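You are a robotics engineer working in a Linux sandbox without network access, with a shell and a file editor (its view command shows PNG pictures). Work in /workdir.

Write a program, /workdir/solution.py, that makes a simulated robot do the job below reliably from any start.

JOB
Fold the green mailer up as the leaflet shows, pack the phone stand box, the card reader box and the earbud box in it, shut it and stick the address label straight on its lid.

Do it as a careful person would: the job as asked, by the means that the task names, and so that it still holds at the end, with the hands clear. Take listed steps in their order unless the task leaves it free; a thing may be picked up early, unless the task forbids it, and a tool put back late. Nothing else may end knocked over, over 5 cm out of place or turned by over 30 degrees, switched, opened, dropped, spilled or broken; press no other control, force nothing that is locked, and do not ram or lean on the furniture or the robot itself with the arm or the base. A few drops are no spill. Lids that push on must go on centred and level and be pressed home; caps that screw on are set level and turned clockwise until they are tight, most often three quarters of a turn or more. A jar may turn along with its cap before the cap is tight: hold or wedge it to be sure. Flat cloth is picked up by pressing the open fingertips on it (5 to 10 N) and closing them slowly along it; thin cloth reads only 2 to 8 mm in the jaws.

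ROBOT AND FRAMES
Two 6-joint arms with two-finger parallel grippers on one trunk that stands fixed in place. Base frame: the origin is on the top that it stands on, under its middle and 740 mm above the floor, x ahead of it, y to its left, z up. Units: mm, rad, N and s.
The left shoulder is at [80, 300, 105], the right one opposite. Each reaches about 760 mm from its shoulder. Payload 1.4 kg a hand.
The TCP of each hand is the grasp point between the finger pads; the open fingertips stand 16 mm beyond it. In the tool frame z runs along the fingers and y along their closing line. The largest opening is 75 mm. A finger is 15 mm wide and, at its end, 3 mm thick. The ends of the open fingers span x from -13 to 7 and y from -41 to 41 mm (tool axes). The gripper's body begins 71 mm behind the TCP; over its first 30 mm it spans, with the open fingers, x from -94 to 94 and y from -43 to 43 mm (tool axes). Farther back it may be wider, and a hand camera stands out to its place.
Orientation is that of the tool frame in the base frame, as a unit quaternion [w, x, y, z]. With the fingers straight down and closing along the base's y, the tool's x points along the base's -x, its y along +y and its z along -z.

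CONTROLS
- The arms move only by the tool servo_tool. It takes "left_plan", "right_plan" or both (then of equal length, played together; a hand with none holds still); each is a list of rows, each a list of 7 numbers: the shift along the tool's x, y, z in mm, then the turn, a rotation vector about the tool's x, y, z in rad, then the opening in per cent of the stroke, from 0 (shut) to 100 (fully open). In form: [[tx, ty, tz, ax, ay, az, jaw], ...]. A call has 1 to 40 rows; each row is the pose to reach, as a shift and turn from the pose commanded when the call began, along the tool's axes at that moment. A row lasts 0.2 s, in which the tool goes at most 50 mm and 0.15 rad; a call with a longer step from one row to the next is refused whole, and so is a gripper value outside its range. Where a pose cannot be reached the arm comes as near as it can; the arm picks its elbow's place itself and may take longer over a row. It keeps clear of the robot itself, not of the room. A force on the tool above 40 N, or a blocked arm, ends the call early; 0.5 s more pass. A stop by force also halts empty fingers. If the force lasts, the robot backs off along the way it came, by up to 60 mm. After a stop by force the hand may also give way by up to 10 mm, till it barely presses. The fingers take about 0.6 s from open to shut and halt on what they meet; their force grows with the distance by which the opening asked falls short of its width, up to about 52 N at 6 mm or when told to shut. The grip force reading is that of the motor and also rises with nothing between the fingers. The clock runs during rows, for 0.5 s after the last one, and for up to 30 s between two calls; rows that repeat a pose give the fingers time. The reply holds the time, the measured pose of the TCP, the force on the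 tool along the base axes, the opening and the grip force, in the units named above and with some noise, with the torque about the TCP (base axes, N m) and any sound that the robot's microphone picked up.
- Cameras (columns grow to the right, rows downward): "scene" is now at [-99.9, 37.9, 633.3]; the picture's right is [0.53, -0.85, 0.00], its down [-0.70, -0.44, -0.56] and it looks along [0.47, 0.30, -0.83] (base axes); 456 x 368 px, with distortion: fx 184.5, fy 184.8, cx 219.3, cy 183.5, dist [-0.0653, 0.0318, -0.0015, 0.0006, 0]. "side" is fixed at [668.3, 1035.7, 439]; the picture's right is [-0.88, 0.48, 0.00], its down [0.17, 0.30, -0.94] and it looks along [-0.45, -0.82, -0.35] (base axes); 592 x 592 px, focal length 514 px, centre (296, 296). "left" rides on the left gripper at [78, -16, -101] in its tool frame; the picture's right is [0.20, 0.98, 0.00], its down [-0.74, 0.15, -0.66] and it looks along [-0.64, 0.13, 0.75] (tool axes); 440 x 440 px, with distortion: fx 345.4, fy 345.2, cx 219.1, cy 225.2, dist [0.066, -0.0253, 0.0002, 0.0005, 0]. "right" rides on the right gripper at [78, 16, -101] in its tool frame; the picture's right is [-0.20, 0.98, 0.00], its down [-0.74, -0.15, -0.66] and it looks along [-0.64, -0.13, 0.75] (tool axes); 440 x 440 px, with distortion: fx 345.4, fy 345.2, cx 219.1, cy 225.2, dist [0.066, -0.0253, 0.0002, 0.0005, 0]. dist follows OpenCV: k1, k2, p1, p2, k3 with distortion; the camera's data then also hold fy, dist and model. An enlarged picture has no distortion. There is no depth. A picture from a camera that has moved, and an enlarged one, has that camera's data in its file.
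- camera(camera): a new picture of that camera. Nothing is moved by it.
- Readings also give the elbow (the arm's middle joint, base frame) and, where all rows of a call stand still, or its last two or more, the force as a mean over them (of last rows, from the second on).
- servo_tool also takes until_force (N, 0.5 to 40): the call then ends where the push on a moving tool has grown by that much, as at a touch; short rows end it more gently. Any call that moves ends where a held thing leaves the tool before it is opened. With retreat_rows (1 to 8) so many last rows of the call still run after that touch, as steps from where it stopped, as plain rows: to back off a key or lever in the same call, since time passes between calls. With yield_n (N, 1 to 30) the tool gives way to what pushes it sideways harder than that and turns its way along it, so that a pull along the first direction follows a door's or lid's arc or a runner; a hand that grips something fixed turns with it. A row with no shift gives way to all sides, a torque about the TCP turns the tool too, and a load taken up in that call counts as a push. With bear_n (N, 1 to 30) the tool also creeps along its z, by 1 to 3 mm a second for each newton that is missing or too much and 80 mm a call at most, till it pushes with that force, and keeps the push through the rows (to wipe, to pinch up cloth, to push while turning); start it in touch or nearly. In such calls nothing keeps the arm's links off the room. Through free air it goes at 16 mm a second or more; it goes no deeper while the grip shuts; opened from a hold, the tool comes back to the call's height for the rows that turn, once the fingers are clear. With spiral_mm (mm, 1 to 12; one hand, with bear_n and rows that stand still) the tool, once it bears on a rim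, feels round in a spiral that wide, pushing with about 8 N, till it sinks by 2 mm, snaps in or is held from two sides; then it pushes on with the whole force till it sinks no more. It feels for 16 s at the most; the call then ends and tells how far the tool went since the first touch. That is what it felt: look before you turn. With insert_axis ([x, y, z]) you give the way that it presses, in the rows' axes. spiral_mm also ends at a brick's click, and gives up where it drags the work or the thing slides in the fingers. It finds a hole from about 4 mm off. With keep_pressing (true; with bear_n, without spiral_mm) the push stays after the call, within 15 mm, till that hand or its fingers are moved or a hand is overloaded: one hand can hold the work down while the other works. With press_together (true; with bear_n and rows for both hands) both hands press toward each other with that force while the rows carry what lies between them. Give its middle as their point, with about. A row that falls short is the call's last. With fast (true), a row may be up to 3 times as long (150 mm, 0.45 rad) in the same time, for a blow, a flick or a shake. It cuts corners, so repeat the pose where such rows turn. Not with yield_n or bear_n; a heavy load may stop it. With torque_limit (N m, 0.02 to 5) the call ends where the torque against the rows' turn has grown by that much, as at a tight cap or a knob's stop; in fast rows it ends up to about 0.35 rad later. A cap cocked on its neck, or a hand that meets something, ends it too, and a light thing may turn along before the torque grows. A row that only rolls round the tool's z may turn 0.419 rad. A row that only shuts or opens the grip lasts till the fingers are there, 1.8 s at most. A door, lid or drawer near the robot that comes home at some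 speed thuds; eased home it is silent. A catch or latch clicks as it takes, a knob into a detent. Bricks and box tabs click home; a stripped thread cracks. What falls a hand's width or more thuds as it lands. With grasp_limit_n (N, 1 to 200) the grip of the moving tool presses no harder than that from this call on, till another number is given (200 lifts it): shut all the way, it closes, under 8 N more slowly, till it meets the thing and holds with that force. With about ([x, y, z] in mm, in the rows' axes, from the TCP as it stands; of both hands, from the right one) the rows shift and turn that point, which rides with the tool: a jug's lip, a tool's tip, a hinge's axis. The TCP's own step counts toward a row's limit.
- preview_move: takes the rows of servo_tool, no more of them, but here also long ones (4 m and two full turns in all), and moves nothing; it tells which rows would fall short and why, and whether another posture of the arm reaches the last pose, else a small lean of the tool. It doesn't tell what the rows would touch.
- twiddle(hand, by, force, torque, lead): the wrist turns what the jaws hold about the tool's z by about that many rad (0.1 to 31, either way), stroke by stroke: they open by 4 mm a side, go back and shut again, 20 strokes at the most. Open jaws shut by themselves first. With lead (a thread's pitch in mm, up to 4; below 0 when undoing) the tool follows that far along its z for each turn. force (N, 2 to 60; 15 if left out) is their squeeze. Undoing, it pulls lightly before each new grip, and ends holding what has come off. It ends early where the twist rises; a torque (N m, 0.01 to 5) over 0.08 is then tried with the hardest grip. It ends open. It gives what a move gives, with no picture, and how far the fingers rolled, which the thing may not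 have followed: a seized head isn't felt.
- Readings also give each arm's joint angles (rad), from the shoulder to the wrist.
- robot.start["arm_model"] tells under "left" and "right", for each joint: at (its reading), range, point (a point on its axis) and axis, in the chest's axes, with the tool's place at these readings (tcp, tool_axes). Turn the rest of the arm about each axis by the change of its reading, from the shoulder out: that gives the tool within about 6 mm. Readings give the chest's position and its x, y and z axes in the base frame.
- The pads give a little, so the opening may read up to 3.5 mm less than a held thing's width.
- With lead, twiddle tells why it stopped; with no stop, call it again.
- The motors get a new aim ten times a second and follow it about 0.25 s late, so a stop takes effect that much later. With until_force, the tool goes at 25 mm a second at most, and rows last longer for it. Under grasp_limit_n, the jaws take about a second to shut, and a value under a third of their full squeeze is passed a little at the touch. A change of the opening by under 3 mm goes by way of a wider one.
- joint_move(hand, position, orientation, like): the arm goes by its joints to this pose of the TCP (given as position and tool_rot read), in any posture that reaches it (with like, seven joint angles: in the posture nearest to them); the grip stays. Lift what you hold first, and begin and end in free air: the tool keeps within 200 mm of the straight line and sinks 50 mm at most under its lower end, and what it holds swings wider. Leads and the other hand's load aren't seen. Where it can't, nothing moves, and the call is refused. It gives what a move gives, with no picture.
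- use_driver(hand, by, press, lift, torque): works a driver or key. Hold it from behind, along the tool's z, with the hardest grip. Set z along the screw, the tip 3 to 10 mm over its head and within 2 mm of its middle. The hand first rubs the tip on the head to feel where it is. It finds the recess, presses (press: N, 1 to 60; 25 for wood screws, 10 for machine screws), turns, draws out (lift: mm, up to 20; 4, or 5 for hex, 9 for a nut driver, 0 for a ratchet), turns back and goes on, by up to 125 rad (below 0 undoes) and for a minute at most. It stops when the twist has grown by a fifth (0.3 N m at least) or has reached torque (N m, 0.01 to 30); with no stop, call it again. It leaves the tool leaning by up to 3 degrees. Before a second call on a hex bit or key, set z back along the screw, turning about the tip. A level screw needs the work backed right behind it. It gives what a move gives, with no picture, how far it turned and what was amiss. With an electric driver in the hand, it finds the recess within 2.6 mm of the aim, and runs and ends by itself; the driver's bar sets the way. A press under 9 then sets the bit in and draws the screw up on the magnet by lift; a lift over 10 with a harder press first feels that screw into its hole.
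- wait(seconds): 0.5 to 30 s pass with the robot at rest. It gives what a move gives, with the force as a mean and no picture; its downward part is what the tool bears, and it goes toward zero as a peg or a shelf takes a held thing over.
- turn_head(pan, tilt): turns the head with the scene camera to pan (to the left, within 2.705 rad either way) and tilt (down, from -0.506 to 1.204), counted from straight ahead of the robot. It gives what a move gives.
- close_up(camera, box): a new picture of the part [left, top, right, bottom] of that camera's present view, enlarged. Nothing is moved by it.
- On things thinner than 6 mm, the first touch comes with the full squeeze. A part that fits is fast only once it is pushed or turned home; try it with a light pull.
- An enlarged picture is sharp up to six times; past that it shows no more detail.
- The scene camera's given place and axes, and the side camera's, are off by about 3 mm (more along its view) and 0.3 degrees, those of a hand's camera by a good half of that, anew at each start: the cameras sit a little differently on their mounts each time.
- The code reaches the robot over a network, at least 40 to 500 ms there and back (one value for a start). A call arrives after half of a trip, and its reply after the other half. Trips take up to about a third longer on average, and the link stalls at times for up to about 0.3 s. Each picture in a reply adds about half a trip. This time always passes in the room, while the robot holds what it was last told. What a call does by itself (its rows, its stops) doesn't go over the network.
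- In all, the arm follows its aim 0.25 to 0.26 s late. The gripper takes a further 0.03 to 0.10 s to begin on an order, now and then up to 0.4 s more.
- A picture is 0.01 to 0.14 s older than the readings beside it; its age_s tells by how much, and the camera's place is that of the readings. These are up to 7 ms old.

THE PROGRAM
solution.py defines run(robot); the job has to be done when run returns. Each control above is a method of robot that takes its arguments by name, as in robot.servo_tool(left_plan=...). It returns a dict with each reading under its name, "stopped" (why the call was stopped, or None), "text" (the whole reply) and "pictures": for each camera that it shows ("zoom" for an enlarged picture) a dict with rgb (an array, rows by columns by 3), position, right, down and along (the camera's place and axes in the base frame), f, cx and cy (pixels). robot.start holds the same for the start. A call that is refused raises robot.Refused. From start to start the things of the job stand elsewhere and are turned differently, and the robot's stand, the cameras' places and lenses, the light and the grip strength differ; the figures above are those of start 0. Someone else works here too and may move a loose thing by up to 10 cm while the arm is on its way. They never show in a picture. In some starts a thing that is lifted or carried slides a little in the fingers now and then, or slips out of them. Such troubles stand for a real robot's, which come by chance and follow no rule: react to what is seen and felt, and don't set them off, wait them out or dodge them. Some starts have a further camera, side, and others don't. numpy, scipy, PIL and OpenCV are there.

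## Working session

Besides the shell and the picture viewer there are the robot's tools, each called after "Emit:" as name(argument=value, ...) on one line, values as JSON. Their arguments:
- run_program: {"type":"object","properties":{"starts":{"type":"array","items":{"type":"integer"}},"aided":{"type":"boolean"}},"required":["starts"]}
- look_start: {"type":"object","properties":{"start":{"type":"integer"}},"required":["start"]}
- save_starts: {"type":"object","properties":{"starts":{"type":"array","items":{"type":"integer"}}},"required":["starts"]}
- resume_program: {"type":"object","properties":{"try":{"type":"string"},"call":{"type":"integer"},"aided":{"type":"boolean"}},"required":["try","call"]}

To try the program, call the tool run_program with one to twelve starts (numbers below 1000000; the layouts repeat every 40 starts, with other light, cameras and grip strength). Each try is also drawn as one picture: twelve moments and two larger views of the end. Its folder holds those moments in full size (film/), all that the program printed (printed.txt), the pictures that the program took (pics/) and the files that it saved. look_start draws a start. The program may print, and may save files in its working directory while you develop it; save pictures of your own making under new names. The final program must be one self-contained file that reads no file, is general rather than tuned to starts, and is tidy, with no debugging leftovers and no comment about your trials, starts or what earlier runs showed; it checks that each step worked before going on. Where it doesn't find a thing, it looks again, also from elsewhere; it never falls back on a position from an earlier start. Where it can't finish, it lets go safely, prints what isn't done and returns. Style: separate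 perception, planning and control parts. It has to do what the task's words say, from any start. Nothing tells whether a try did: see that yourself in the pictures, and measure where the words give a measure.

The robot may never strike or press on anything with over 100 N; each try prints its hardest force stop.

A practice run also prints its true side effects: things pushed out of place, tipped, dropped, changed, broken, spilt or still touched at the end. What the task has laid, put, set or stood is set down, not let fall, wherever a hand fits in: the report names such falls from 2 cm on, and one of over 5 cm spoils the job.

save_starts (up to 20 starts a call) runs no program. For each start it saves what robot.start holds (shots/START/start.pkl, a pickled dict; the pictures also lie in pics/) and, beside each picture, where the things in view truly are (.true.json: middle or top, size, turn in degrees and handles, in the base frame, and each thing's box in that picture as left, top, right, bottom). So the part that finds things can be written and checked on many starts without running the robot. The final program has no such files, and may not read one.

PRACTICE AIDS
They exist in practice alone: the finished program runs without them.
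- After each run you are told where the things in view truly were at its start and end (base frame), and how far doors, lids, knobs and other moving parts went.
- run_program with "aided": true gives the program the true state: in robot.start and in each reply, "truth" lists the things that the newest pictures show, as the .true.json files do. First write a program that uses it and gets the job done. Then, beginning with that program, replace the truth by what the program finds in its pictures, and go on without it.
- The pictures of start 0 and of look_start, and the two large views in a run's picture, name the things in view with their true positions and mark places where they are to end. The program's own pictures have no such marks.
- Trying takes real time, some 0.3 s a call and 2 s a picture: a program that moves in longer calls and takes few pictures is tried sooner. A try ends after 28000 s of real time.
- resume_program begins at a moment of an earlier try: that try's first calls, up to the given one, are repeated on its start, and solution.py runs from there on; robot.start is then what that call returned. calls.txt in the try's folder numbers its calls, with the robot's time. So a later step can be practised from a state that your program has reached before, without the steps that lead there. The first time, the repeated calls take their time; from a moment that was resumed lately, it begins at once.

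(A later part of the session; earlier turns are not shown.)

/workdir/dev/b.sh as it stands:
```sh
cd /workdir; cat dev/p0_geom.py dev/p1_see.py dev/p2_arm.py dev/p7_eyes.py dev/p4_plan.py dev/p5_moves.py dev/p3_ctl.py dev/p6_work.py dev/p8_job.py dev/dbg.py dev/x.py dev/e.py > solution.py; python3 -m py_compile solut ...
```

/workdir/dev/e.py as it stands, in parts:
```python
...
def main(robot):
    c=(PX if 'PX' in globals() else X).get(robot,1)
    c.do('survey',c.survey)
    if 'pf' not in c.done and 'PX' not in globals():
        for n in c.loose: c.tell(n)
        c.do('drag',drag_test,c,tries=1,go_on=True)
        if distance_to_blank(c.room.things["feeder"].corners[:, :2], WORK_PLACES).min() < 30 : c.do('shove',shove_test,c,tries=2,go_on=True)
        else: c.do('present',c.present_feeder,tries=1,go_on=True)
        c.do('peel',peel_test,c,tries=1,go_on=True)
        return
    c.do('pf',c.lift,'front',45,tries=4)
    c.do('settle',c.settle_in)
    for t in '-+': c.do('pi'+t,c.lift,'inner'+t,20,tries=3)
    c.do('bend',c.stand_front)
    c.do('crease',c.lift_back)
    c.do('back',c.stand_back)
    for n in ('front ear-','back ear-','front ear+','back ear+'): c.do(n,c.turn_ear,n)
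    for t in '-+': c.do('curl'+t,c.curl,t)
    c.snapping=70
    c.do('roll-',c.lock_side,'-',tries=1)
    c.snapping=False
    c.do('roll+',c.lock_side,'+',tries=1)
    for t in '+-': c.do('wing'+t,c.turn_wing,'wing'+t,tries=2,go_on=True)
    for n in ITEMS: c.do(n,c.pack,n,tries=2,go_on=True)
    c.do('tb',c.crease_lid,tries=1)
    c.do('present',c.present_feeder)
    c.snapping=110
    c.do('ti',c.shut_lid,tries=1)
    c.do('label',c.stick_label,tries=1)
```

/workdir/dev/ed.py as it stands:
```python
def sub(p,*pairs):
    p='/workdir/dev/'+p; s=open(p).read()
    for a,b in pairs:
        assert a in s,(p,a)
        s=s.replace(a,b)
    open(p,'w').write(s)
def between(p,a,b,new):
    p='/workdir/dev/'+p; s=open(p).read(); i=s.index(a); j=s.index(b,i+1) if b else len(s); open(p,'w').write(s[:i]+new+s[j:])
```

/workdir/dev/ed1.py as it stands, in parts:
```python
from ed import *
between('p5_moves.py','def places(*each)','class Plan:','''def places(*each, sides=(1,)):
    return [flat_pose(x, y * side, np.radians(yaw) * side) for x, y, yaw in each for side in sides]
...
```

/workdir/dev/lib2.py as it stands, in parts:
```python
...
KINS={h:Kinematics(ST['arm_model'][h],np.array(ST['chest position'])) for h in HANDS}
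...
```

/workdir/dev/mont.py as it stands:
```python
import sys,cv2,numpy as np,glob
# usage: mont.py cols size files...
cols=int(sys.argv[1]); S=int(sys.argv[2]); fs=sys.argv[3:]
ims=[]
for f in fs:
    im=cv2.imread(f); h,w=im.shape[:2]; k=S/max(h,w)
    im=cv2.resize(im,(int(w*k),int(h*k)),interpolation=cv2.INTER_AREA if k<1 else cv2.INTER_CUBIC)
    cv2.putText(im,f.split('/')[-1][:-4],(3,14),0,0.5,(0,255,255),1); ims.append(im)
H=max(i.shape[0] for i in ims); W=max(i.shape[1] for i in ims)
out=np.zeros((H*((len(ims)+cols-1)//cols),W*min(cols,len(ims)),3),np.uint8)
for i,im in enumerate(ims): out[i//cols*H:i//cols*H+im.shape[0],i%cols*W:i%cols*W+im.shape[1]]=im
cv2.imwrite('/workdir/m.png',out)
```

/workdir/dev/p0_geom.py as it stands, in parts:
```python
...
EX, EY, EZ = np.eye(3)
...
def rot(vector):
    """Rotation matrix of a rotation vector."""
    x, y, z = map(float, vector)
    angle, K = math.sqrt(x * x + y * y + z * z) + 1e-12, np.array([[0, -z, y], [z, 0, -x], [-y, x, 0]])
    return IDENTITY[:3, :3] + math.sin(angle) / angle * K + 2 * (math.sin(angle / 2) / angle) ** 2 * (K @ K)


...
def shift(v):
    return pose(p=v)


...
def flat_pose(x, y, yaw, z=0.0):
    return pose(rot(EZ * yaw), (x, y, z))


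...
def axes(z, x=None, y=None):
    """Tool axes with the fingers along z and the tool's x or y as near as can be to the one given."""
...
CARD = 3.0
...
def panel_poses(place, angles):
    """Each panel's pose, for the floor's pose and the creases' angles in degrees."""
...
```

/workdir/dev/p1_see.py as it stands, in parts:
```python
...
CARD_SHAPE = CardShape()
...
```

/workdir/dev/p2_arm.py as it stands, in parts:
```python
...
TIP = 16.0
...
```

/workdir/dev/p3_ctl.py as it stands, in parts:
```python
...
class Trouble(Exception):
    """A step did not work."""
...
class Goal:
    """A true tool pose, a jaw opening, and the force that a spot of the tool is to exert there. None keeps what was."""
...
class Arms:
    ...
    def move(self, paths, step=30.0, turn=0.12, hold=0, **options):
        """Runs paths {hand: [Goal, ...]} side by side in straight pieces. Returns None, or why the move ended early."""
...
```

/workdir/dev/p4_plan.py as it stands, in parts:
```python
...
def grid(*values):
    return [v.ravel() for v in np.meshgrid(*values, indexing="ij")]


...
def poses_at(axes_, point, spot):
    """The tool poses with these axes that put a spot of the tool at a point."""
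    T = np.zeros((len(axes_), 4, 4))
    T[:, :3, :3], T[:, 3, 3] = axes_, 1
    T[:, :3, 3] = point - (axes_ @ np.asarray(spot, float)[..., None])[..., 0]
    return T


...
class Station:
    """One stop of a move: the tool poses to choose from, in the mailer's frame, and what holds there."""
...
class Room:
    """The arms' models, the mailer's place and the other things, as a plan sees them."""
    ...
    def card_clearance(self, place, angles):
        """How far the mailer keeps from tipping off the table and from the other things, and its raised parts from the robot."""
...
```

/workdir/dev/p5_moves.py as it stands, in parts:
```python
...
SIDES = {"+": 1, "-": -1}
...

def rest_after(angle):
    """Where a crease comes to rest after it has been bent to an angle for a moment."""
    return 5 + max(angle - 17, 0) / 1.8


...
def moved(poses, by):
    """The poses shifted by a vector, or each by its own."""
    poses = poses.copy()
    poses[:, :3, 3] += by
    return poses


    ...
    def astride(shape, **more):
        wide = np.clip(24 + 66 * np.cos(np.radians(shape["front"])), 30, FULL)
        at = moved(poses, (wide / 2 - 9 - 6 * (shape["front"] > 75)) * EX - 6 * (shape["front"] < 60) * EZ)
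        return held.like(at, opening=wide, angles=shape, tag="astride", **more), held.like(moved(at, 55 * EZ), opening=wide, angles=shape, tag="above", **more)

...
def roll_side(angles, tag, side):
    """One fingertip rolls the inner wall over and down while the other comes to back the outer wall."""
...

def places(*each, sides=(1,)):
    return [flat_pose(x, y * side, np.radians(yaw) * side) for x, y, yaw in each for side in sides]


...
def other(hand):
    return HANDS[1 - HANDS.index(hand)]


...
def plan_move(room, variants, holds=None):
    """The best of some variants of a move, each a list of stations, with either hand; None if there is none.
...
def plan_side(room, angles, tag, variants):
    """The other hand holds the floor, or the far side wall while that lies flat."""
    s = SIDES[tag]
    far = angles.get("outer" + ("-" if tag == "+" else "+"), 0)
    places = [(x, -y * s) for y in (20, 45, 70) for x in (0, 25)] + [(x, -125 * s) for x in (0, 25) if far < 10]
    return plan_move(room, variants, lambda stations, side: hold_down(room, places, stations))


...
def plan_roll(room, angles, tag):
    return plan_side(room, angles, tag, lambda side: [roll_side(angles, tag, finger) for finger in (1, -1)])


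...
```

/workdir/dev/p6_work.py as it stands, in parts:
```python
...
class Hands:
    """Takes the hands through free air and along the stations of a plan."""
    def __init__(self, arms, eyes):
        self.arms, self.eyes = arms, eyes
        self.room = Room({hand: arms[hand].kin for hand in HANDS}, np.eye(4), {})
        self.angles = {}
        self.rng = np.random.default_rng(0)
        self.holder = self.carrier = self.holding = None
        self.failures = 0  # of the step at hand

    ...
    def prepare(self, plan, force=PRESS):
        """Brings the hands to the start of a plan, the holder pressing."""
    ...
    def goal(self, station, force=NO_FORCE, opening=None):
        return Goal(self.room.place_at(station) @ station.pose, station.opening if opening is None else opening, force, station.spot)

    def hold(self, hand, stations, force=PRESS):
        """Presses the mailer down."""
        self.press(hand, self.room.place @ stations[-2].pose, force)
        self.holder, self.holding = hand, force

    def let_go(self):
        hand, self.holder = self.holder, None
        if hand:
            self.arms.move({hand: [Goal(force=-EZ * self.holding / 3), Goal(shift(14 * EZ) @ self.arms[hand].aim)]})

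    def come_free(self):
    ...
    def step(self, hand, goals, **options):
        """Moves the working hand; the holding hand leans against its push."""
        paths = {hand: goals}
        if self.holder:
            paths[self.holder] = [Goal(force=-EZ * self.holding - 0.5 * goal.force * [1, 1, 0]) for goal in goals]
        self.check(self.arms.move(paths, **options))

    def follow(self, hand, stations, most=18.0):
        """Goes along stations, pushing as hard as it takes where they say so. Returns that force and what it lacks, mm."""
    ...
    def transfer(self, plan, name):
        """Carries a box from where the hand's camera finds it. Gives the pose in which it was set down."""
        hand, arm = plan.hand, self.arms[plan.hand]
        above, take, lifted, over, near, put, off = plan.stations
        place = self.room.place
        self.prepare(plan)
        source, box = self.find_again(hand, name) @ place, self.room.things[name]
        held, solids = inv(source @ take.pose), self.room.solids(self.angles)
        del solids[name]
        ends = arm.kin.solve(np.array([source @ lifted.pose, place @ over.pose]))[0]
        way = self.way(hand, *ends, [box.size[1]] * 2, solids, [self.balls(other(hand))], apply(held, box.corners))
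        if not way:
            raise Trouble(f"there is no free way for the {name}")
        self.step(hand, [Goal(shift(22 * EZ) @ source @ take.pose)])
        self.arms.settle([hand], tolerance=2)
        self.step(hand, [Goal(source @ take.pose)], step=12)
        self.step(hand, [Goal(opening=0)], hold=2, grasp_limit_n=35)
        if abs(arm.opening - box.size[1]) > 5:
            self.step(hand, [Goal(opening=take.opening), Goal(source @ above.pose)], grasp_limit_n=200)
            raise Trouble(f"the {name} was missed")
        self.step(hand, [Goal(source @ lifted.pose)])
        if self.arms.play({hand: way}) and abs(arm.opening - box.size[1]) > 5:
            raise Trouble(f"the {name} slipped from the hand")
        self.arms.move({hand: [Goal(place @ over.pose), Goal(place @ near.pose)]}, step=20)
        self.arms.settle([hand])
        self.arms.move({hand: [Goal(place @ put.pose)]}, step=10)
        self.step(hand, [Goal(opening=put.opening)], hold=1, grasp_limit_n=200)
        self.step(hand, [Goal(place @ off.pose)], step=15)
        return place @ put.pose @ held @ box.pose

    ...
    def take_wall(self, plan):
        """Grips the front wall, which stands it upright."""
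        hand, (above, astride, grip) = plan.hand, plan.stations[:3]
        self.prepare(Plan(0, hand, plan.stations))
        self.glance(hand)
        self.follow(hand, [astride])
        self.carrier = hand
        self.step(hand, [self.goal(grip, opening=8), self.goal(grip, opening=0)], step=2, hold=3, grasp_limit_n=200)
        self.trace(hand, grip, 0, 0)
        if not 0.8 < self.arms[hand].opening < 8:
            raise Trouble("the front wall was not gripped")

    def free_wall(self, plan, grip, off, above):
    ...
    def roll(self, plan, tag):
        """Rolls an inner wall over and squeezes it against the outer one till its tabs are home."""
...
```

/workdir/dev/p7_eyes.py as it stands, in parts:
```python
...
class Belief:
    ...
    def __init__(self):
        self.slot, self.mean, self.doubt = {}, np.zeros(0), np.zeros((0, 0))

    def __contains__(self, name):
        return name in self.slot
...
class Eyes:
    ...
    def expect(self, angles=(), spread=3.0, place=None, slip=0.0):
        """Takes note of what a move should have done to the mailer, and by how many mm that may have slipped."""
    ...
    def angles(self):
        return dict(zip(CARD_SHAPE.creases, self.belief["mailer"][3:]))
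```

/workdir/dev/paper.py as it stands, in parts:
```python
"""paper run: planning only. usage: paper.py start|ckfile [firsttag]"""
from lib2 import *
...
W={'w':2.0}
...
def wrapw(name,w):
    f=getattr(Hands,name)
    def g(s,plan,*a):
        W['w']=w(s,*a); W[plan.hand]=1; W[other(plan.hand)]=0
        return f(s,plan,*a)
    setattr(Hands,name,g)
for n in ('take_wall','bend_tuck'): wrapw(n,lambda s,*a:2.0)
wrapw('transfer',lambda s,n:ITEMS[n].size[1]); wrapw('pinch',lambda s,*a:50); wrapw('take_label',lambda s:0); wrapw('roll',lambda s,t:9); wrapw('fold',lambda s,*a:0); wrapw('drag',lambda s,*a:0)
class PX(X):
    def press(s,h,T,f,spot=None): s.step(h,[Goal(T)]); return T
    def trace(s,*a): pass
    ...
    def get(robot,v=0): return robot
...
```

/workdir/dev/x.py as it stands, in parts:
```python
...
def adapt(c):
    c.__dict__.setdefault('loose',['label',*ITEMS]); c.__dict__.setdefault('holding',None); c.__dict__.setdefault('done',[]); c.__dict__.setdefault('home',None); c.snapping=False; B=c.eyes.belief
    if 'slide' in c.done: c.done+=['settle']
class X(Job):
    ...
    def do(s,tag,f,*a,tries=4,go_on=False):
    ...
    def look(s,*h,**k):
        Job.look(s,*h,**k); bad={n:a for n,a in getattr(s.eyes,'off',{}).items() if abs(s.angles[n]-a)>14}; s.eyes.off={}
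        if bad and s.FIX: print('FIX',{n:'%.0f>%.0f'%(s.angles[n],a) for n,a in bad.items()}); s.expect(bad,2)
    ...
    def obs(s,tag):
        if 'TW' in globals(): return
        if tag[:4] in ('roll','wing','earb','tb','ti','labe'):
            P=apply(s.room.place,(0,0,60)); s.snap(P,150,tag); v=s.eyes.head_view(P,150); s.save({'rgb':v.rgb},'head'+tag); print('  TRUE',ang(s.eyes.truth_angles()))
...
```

```bash
cd /workdir/dev; cat > e1.py <<'E'
from ed import *
sub('p7_eyes.py',("""        self.slot, self.mean, self.doubt = {}, np.zeros(0), np.zeros((0, 0))
""","""        self.slot, self.mean, self.doubt = {}, np.zeros(0), np.zeros((0, 0))
        self.sought, self.met = np.zeros(0, int), np.zeros(0, bool)  # in the last fit: whose edge each point was, and if it was found
"""))
sub('x.py',("B=c.eyes.belief\n","B=c.eyes.belief; B.__dict__.setdefault('met',np.zeros(0,bool)); B.__dict__.setdefault('sought',np.zeros(0,int))\n"))
sub('e.py',("    c.snapping=70\n","""    if 'turn-' in c.done and 'PX' not in globals():
        c.expect({'back':55,'outer+':11,'inner+':62,'front ear+':57,'back ear+':35,'front':85},3,flat_pose(287,60,np.radians(-30)),slip=2); c.look(); c.obs('roll')
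    c.snapping=70
"""),("""    c.do('roll+',c.lock_side,'+',tries=1)
""","""    return
    c.do('roll+',c.lock_side,'+',tries=1)
"""))
E
python3 e1.py; cd ..; sh dev/b.sh
```

```text
(no output)
```

Emit:
resume_program(try="058_start25", call=501, aided=true)

```text
start 25: the program ran to its end; ended at 1093 s after 68 calls; force stops 1, the hardest at 46 N; side effects: order left inner is still touched; picture: runs/061_start25/film.png
truly, at the start (base frame, mm): green mailer middle [312.0, 292.0, 2.0], turned 55.0 degrees; phone stand box middle [265.0, -29.0, 9.0], turned -42.0 degrees; green mailer inside top [309.0, 295.0, 3.0], turned 55.0 degrees; card reader box middle [85.0, 73.0, 9.0], turned 162.0 degrees; earbud box middle [311.0, -148.0, 10.0], turned -135.0 degrees; address label middle [118.0, 618.0, 75.0], turned 120.0 degrees; green mailer front wall middle [389.0, 239.0, 2.0], turned to 0.0 degrees (shut 90.0, open 0.0); green mailer right front ear middle [461.0, 344.0, 2.0], turned to -0.0 degrees (shut 90.0, open 0.0); green mailer right outer wall middle [390.0, 404.0, 2.0], turned to 0.0 degrees (shut 90.0, open 0.0); green mailer right wall top middle [411.0, 433.0, 2.0], turned to 0.0 degrees (shut 90.0, open 0.0); green mailer right inner wall middle [431.0, 462.0, 2.0], turned to 0.0 degrees (shut 90.0, open 0.0); green mailer back wall middle [235.0, 346.0, 2.0], turned to -0.0 degrees (shut 90.0, open 0.0); green mailer right back ear middle [309.0, 450.0, 2.0], turned to 0.0 degrees (shut 90.0, open 0.0); green mailer left front ear middle [316.0, 135.0, 2.0], turned to -0.0 degrees (shut 90.0, open 0.0); green mailer left outer wall middle [235.0, 181.0, 2.0], turned to 0.0 degrees (shut 90.0, open 0.0); green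 mailer left wall top middle [214.0, 151.0, 2.0], turned to 0.0 degrees (shut 90.0, open 0.0)
truly, at the end (base frame, mm): green mailer middle [286.0, 55.0, 2.0], turned -112.0 degrees; phone stand box middle [273.0, 644.0, 9.0], turned 44.0 degrees; green mailer inside top [289.0, 54.0, 3.0], turned -112.0 degrees; card reader box middle [277.0, -325.0, 9.0], turned 179.0 degrees; earbud box middle [369.0, 717.0, 10.0], turned -45.0 degrees; address label middle [118.0, 618.0, 75.0], turned 120.0 degrees; green mailer left inner wall middle [325.0, 153.0, 90.0], turned to 66.3 degrees (shut 90.0, open 0.0); green mailer left wall top middle [333.0, 174.0, 65.0], turned to 3.9 degrees (shut 90.0, open 0.0); green mailer left front ear middle [289.0, 163.0, 35.0], turned to 87.8 degrees (shut 90.0, open 0.0); green mailer left outer wall middle [328.0, 162.0, 32.0], turned to 68.5 degrees (shut 90.0, open 0.0); green mailer front wall middle [226.0, 79.0, 34.0], turned to 84.6 degrees (shut 90.0, open 0.0); green mailer back wall middle [357.0, 27.0, 30.0], turned to 62.0 degrees (shut 90.0, open 0.0); green mailer left back ear middle [371.0, 129.0, 42.0], turned to 89.0 degrees (shut 90.0, open 0.0); green mailer right front ear middle [204.0, -36.0, 35.0], turned to 55.9 degrees (shut 90.0, open 0.0); green mailer right back ear middle [298.0, -81.0, 37.0], turned to 35.3 degrees (shut 90.0, open 0.0); green mailer right outer wall middle [236.0, -70.0, 9.0], turned to 12.4 degrees (shut 90.0, open 0.0)
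truly, parts that move: green mailer front wall turns from 90 (shut) to 0 (open) degrees: 0 at the start, 0 to 89.7 on the way, 84.6 at the end; green mailer right front ear turns from 90 (shut) to 0 (open) degrees: -0 at the start, -0 to 56.8 on the way, 55.9 at the end; green mailer right outer wall turns from 90 (shut) to 0 (open) degrees: 0 at the start, 0 to 12.4 on the way, 12.4 at the end; green mailer right wall top turns from 90 (shut) to 0 (open) degrees: 0 at the start, 0 to 2.2 on the way, 2.1 at the end; green mailer right inner wall turns from 90 (shut) to 0 (open) degrees: 0 at the start, 0 to 62 on the way, 61.4 at the end; green mailer back wall turns from 90 (shut) to 0 (open) degrees: -0 at the start, -0 to 62.2 on the way, 62 at the end; green mailer right back ear turns from 90 (shut) to 0 (open) degrees: 0 at the start, 0 to 35.4 on the way, 35.3 at the end; green mailer left front ear turns from 90 (shut) to 0 (open) degrees: -0 at the start, -0 to 93.2 on the way, 87.8 at the end
Trouble('stopped in row 1 (left hand): the force on the tool passed its limit at 46 N (the readings
```

```bash
cd /workdir; cat runs/061_start25/log.txt | cut -c1-200; ls runs/061_start25/*.png | xargs -n1 basename | tr '\n' ' '
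```

```text
t0 986.4
resumed /workdir/runs/058_start25/ck_turn-_990.1.pkl
   see69 scene True 244/325 err [-1  1] -0.1 t0 2.1s
  TRUE front=85 back=55 fe+=57 be+=35 outer+=12 top+=2 inner+=62 fe-=87 outer-=53 top-=2
PLAN right 0.3 b90 d78 -> b90 d78 
   see70 right True 49/78 err [ 3 -3] 0.2 t0 2.8s
  astride [62 23 30] e [ 0 -2  2] f0 l0.0 w29.6 g0 [0 6 0] M[-4  1] y-0 t0 front=85
  grip [62 26 29] e [0 1 1] f0 l0.0 w2.3 g56 [0 4 0] M[1 1] y-0 t0 outer+=4
  slide [ -2 -54  27] e [-64 -79  -1] f0 l0.0 w2.3 g57 [ 0 -5 -1] M[ 3 15] y-24 t0 outer+=6
   see71 right True 56/68 err [-5  1] 0.4 t0 0.2s
   see72 scene True 190/237 err [-1  2] -0.0 t0 0.3s
PLAN left 0.1 b90 d78 -> b90 d78 
   see73 left True 76/103 err [-1  2] 0.1 t0 1.4s
  astride [62 -2 29] e [ 1 -2  1] f0 l0.0 w30.6 g0 [1 0 2] M[0 2] y-0 t0 
  grip [61  2 28] e [-1  2  0] f0 l0.0 w2.1 g57 [0 0 3] M[0 1] y-0 t0 front=89 outer+=5
  slide [ 26 -53  28] e [-35 -53   0] f0 l0.0 w2.4 g57 [ 1 -3 -1] M[-3  3] y27 t0 front=89 outer+=6
   see74 left True 91/102 err [0 1] 0.1 t0 0.3s
   see75 scene True 195/231 err [0 2] 0.1 t0 1.3s
PLAN left 1.1 b135 d45 -> b180 d60 hold [ 0. 19.]b-98 d64
   see76 right True 25/44 err [1 2] -0.0 t0 0.8s
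  feel -1.2
   see77 left True 23/29 err [0 2] 0.0 t0 0.2s
  near [  10 -178  101] e [0 0 0] f0 l0.0 w36.7 g0 [ 1 -1 -2] M[0 2] y-0 t0 top-=2 inner-=22
   [  12 -163  103] e [ 2 -1 -2] f0 l0.9 w36.7 g0 [-3 -4  0] M[0 2] y-0 t0 top-=2 inner-=22
   [  11 -118  120] e [ 1 -2  1] f0 l1.7 w42.7 g0 [-5 -4  2] M[0 2] y-0 t0 outer-=76 top-=2
   [ 13 -71 109] e [ 3 -1  0] f1 l1.2 w60.2 g0 [-3 -5  1] M[0 2] y-0 t0 fe-=90 be-=91 outer-=90 top-=10 inner-=38
   [ 11 -56  90] e [1 0 1] f3 l1.0 w67.2 g0 [-3 -4  3] M[0 2] y-0 t0 fe-=91 be-=92 outer-=90 top-=16 inner-=60
   [ 10 -54  73] e [0 2 4] f3 l3.8 w61.6 g0 [ 1 -4  9] M[-1  1] y-0 t0 front=85 back=59 fe-=93 be-=91 outer-=91 top-=10 inner-=86
   [  7 -58  66] e [-3  3  9] f5 l9.5 w49.8 g2 [ 6 -8 20] M[-1  1] y-0 t0 front=85 back=60 outer+=11 fe-=90 outer-=90 top-=6 inner-=96
   [  4 -59  64] e [-6  1  7] f11 l7.1 w50.8 g7 [ 6  0 17] M[-1  1] y-0 t0 front=85 back=60 outer+=11 fe-=90 outer-=90 top-=8 inner-=99
   [ -1 -67  57] e [-11   0  11] f16 l7.9 w41.2 g28 [ 6 -3 25] M[-1  1] y-0 t0 front=85 back=61 outer+=11 fe-=90 outer-=90 top-=7 inner-=105
   [ -1 -67  55] e [-11   0  10] f18 l6.8 w40.9 g25 [ 6  0 25] M[-1  1] y-0 t0 front=85 back=62 outer+=11 fe-=90 outer-=90 top-=8 inner-=105
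   [  1 -72  52] e [-9  3 14] f18 l9.4 w38.8 g55 [ 8 -1 30] M[-1  1] y-0 t0 front=85 back=62 outer+=11 fe-=90 outer-=90 top-=8 inner-=107
   [  0 -72  52] e [-10   3  14] f18 l9.1 w38.8 g54 [ 8 -1 32] M[-1  1] y-0 t0 front=85 back=62 outer+=11 fe-=90 outer-=90 top-=8 inner-=107
lock_side: stopped in row 1 (left hand): the force on the tool passed its limit at 46 N (the readings are from after the stop); the commanded pose is now the measured one
Traceback (most recent call last):
  File "solution.py", line 2444, in follow
    self.step(hand, [goal], step=10)
    ~~~~~~~~~^^^^^^^^^^^^^^^^^^^^^^^
  File "solution.py", line 2426, in step
    self.check(self.arms.move(paths, **options))
    ~~~~~~~~~~^^^^^^^^^^^^^^^^^^^^^^^^^^^^^^^^^^
  File "solution.py", line 2339, in check
    raise Trouble(why)
<run_path>.Trouble: stopped in row 1 (left hand): the force on the tool passed its limit at 46 N (the readings are from after the stop); the commanded pose is now the measured one
film.png s24_roll.png s25_headroll.png s26_astride.png s27_grip.png s28_slide.png s29_astride.png s30_grip.png s31_slide.png s32_near.png s33_.png s34_.png s35_.png s36_.png s37_.png s38_.png s39_.png s40_.png s41_.png s42_.png s43_.png 
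```

```bash
cd /workdir; python3 dev/mont.py 4 330 runs/061_start25/s25*.png runs/061_start25/s3[2456789]*.png runs/061_start25/s4[0-3]*.png; sed -n 105,170p dev/p0_geom.py
```

```text
# the floor's middle. Names end in + or - for the side of y they lie on.
# ----------------------------------------------------------------------------

CARD = 3.0
HALF_X, HALF_Y = 61.5, 103.0


class Panel:
    """A flat piece of the blank; the outline's closing edge is its crease."""

    def __init__(self, parent, pivot, axis, outline, creases=()):
        self.parent, self.axis = parent, np.array(axis, float)
        self.pivot = np.array([*pivot, CARD / 2])
        self.outline = np.array(outline, float)
        half, quarter = (turn_about(self.pivot, self.axis * angle) - IDENTITY for angle in (np.pi, np.pi / 2))
        self.sine, self.versine = quarter - half / 2, half / 2
        self.cuts = [(self.outline[i], self.outline[i + 1]) for i in range(len(outline) - 1) if i not in creases]


def die_cut():
    def both(half):
        return half + [(x, -y) for x, y in half[::-1]]

    def across(half):
        return half + [(-x, y) for x, y in half[::-1]]

    notch = [(126.5, 10), (122, 8.9), (118.5, 6), (116.5, 0), (118.5, -6), (122, -8.9), (126.5, -10)]
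    corner = [(-285.5 - 22 * np.sin(a), 66 + 22 * np.cos(a)) for a in np.linspace(0, np.pi / 2, 5)]
    panels = {
        "floor": Panel(None, (0, 0), EZ, both([(-HALF_X, HALF_Y), (HALF_X, HALF_Y)]), creases=(0, 1, 2)),
        "front": Panel("floor", (HALF_X, 0), -EY, [(HALF_X, 100), (126.5, 100)] + notch + [(126.5, -100), (HALF_X, -100)], (0, 9)),
        "back": Panel("floor", (-HALF_X, 0), EY, both([(-HALF_X, 100), (-128, 100)]), creases=(0, 1, 2)),
        "lid": Panel("back", (-128, 0), EY, both([(-128, 92.5), (-248.5, 92.5)]), creases=(0, 1, 2)),
        "tuck": Panel("lid", (-248.5, 0), EY, both([(-248.5, 88)] + corner)),
    }
    sides = {
        "front ear": ("front", 100, [(65.7, 100), (65.7, 155), (69, 158.5), (108, 158.5), (123, 133), (124, 100)], ()),
        "back ear": ("back", 100, [(-66, 100), (-66, 155), (-69.5, 158.5), (-110, 158.5), (-123.5, 134), (-125, 100)], ()),
        "outer": ("floor", HALF_Y, across([(63, HALF_Y), (63, 168)]), (1,)),
        "top": ("outer", 168, across([(60, 168), (60, 174.5)]), (0, 1, 2)),
        "inner": ("top", 174.5, across([(59.5, 174.5), (56.5, 240), (44, 240), (43, 243), (23, 243), (22, 240)]), (2, 3, 4, 6, 7, 8)),
        "wing": ("lid", 92.5, [(-131.5, 92.5), (-134, 104), (-143, 120), (-159, 136), (-181, 149), (-222.5, 149), (-241, 92.5)], ()),
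    }
    for side, tag in ((1, "+"), (-1, "-")):
        for name, (parent, crease, outline, creases) in sides.items():
            parent += tag if parent in sides else ""
            panels[name + tag] = Panel(parent, (0, side * crease), side * EX, [(x, side * y) for x, y in outline], creases)
    for x in (-32.5, 32.5):
        for y in (-97.5, 97.5):
            slot = np.array([(x - 13, y - 2.25), (x + 13, y - 2.25), (x + 13, y + 2.25), (x - 13, y + 2.25)])
            panels["floor"].cuts += [(slot[i], slot[i - 1]) for i in range(4)]
            SLOTS.append(slot)
    return panels


SLOTS = []
PANELS = die_cut()


def panel_poses(place, angles):
    """Each panel's pose, for the floor's pose and the creases' angles in degrees."""
    poses = {}
    for name, panel in PANELS.items():
        poses[name] = place if panel.parent is None else poses[panel.parent]
        if angles.get(name):
            angle = math.radians(angles[name])
```

View /workdir/m.png

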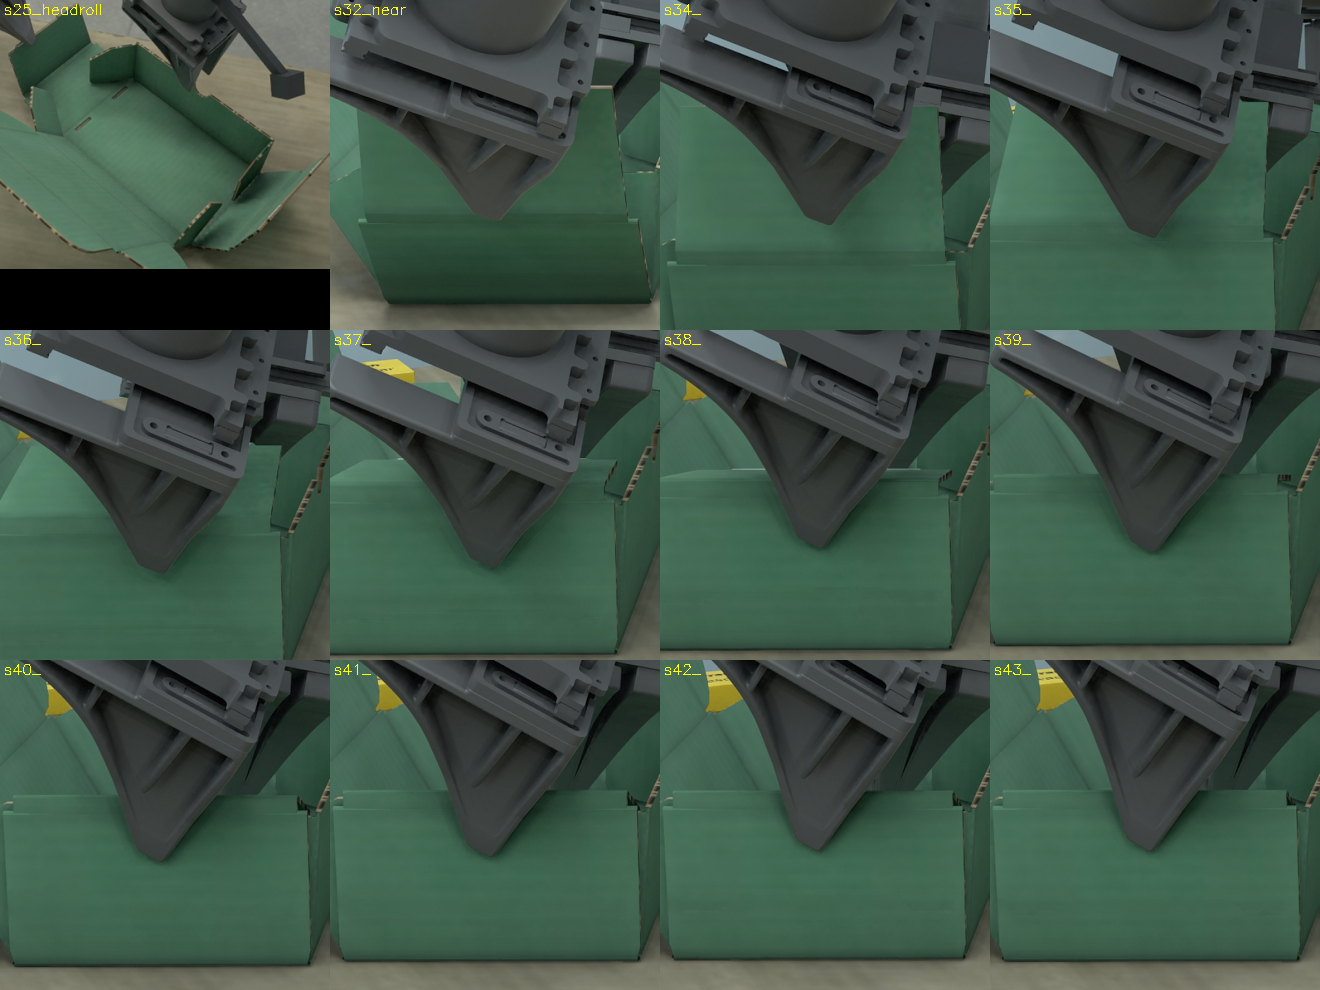

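```bash
cd /workdir/dev
cat > e1.py <<'E'
from ed import *
sub('p5_moves.py',("def places(*each",'''def hold_ear(angles, name, during):
    """Takes a back ear from above and presses it on the floor, so that the back wall is upright during another hand's stations."""
    s, (lean, flip) = SIDES[name[-1]], grid(np.radians(np.arange(-10, 81, 10)), (1, -1))
    grips = poses_at(np.array([rot(-s * EZ * a) @ axes(EX, y=EZ * f) for a, f in zip(lean, flip)]), np.array([-98, s * 136, CARD / 2]), (1, 0, TIP))
    upright = {"back": 91, name: np.clip(angles[name], 75, 100)}

    def at(shape, opening=CARD, out=0, **more):
        poses = panel_poses(np.eye(4), shape)[name] @ moved(grips, -out * grips[:, :3, 2])
        return Station(poses, opening, shape, touch=("back",), grip=(name,), keep=True, **more)

    stations = [at({**each.angles, **upright}, tag="down", press=15) for each in during[::-4]]
    stations[0].keep, stations[0].bias = False, (lean - 0.5) ** 2
    return stations + [at(angles, tag="grip"), at(angles, 30, tag="astride"), at(angles, 30, 45, tag="near")]


def places(*each'''),
("""    return plan_side(room, angles, tag, lambda side: [roll_side(angles, tag, finger) for finger in (1, -1)])
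""",'''    """A back wall that leans out keeps its ear too high for the roll, so the other hand stands it up."""
    def variants(side):
        return [roll_side({**angles, "back": 90}, tag, finger) for finger in (1, -1)]

    if angles["back"] < 85 and angles["inner" + opposite(tag)] + angles["top" + opposite(tag)] < 150:
        return plan_move(room, variants, lambda stations, side: hold_ear(angles, "back ear" + opposite(tag), stations))
    return plan_side(room, angles, tag, variants)
'''),
("""angles.get("outer" + ("-" if tag == "+" else "+"), 0)""","""angles.get("outer" + opposite(tag), 0)"""),
("def rest_after(",'''def opposite(tag):
    return "-" if tag == "+" else "+"


def rest_after('''))
sub('p6_work.py',("""        self.press(hand, self.room.place @ stations[-2].pose, force)
        self.holder, self.holding = hand, force

    def let_go(self):
        hand, self.holder = self.holder, None
        if hand:
            self.arms.move({hand: [Goal(force=-EZ * self.holding / 3), Goal(shift(14 * EZ) @ self.arms[hand].aim)]})
""","""        if stations[-2].tag == "astride":
            *_, down, grip, astride, near = stations
            self.take_hold(hand, astride, grip, "ear")
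            force = down.press
            self.step(hand, [self.goal(down, -force / 2 * EZ, 0), self.goal(down, -force * EZ, 0)], step=5, turn=0.06, hold=2)
            self.carrier, self.leaving = None, [Goal(), Goal(opening=astride.opening), Goal(self.goal(down).pose @ shift(-45 * EZ))]
        else:
            self.press(hand, self.room.place @ stations[-2].pose, force)
            self.leaving = [Goal(force=-EZ * force / 3), Goal(shift(14 * EZ) @ self.arms[hand].aim)]
        self.holder, self.holding = hand, force
        self.trace(hand, stations[0], 0, 0)

    def let_go(self):
        hand, self.holder = self.holder, None
        if hand:
            self.arms.move({hand: self.leaving}, step=15)

    def take_hold(self, hand, astride, grip, what):
        \"\"\"Goes astride a panel and shuts the fingers on it.\"\"\"
        self.follow(hand, [astride])
        self.carrier = hand
        self.step(hand, [self.goal(grip, opening=8), self.goal(grip, opening=0)], step=2, hold=3, grasp_limit_n=200)
        self.trace(hand, grip, 0, 0)
        if not 0.8 < self.arms[hand].opening < 8:
            raise Trouble(f"the {what} was not gripped")
"""),
("""        self.follow(hand, [astride])
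        self.carrier = hand
        self.step(hand, [self.goal(grip, opening=8), self.goal(grip, opening=0)], step=2, hold=3, grasp_limit_n=200)
        self.trace(hand, grip, 0, 0)
        if not 0.8 < self.arms[hand].opening < 8:
            raise Trouble("the front wall was not gripped")
""","""        self.take_hold(hand, astride, grip, "front wall")
"""),
("""        self.follow(hand, [astride])
        self.carrier = hand
        self.step(hand, [self.goal(grip, opening=8), self.goal(grip, opening=0)], hold=3, grasp_limit_n=200)
        self.trace(hand, grip, 0, 0)
        if not 0.8 < self.arms[hand].opening < 8:
            raise Trouble("the tuck flap was not gripped")
""","""        self.take_hold(hand, astride, grip, "tuck flap")
"""),
("self.holder = self.carrier = self.holding = None","self.holder = self.carrier = self.holding = self.leaving = None"),
("""        self.prepare(plan)
        self.follow(hand, rolling)
""","""        self.prepare(plan)
        self.expect({"back": 90}, 3)
        self.follow(hand, rolling, 10)
"""))
sub('paper.py',("for n in ('take_wall','bend_tuck'): wrapw(n,lambda s,*a:2.0)","_th=Hands.take_hold\ndef th(s,h,*a): W['w']=2.0; W[h]=1; W[other(h)]=0; return _th(s,h,*a)\nHands.take_hold=th"))
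E
python3 e1.py; cat > t75.py <<'E'
from lib2 import *
from multiprocessing import Pool
A={n:0 for n in CARD_SHAPE.creases}; A.update({'front':86,'back':73,'front ear+':87,'back ear+':87,'front ear-':87,'back ear-':88,'outer-':54,'top-':3,'inner-':23,'inner+':23})
def f(y):
    o='%4d '%y
    for x in (260,300,340):
        for yy in (-90,-30,30,90):
            r=Room(KINS,flat_pose(x,yy,np.radians(y)),{})
            if r.card_clearance(r.place,A)<3: o+=' x    '; continue
            p=plan_roll(r,A,'-'); o+=' %s%4.1f'%(p.hand[0],p.cost) if p else ' -    '
        o+=' |'
    return o
for o in Pool(2).imap(f,range(-180,180,20)): print(o,flush=True)
E
export MALLOC_TRIM_THRESHOLD_=1000000000 MALLOC_MMAP_THRESHOLD_=1000000000; time python3 t75.py
```

```text
-180  l 1.9 l 2.1 l 1.8 -     | l 1.3 l 1.3 l 1.3 l 1.6 | l 1.2 l 1.2 l 1.2 l 1.2 |
-160  l 1.3 l 1.3 -     -     | l 1.2 l 1.2 l 1.3 l 1.6 | l 1.2 l 1.2 l 1.2 l 1.3 |
-140  -     -     -     -     | -     -     l 1.7 -     | l 1.7 l 1.3 l 1.2 -     |
-120  -     -     -     -     | -     -     -     -     | -     -     -     -     |
-100  -     -     -     -     | -     -     -     -     | -     -     -     -     |
 -80  -     -     -     -     | -     -     -     -     | -     -     -     -     |
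 -60  -     -     -     -     | -     -     -     -     | -     -     -     -     |
 -40  -     -     -     -     | -     -     -     -     | -     -     -     -     |
 -20  -     -     -     -     | -     -     -     -     | -     -     -     -     |
   0  -     -     -     -     | -     -     -     -     | -     -     -     -     |
  20  -     -     -     -     | -     -     -     -     | -     -     -     -     |
  40  -     -     -     -     | -     -     -     -     | -     -     -     -     |
  60  x     x     -     x     | -     -     -     -     | -     -     -     -     |
  80  x     x     x     -     | -     -     -     -     | -     -     -     -     |
 100  -     x     x     x     | -     -     -     -     | -     -     -     -     |
 120  -     -     x     x     | -     -     -     -     | -     -     -     -     |
 140  l 1.7 l 1.8 -     -     | l 1.3 l 1.4 l 1.6 l 1.8 | l 1.2 l 1.2 l 1.3 l 1.5 |
 160  l 2.4 l 1.4 l 1.3 l 1.6 | l 1.6 l 1.3 l 1.2 l 1.2 | l 1.2 l 1.2 l 1.2 l 1.2 |
real	1m30.978s
user	2m55.357s
sys	0m0.260s
```

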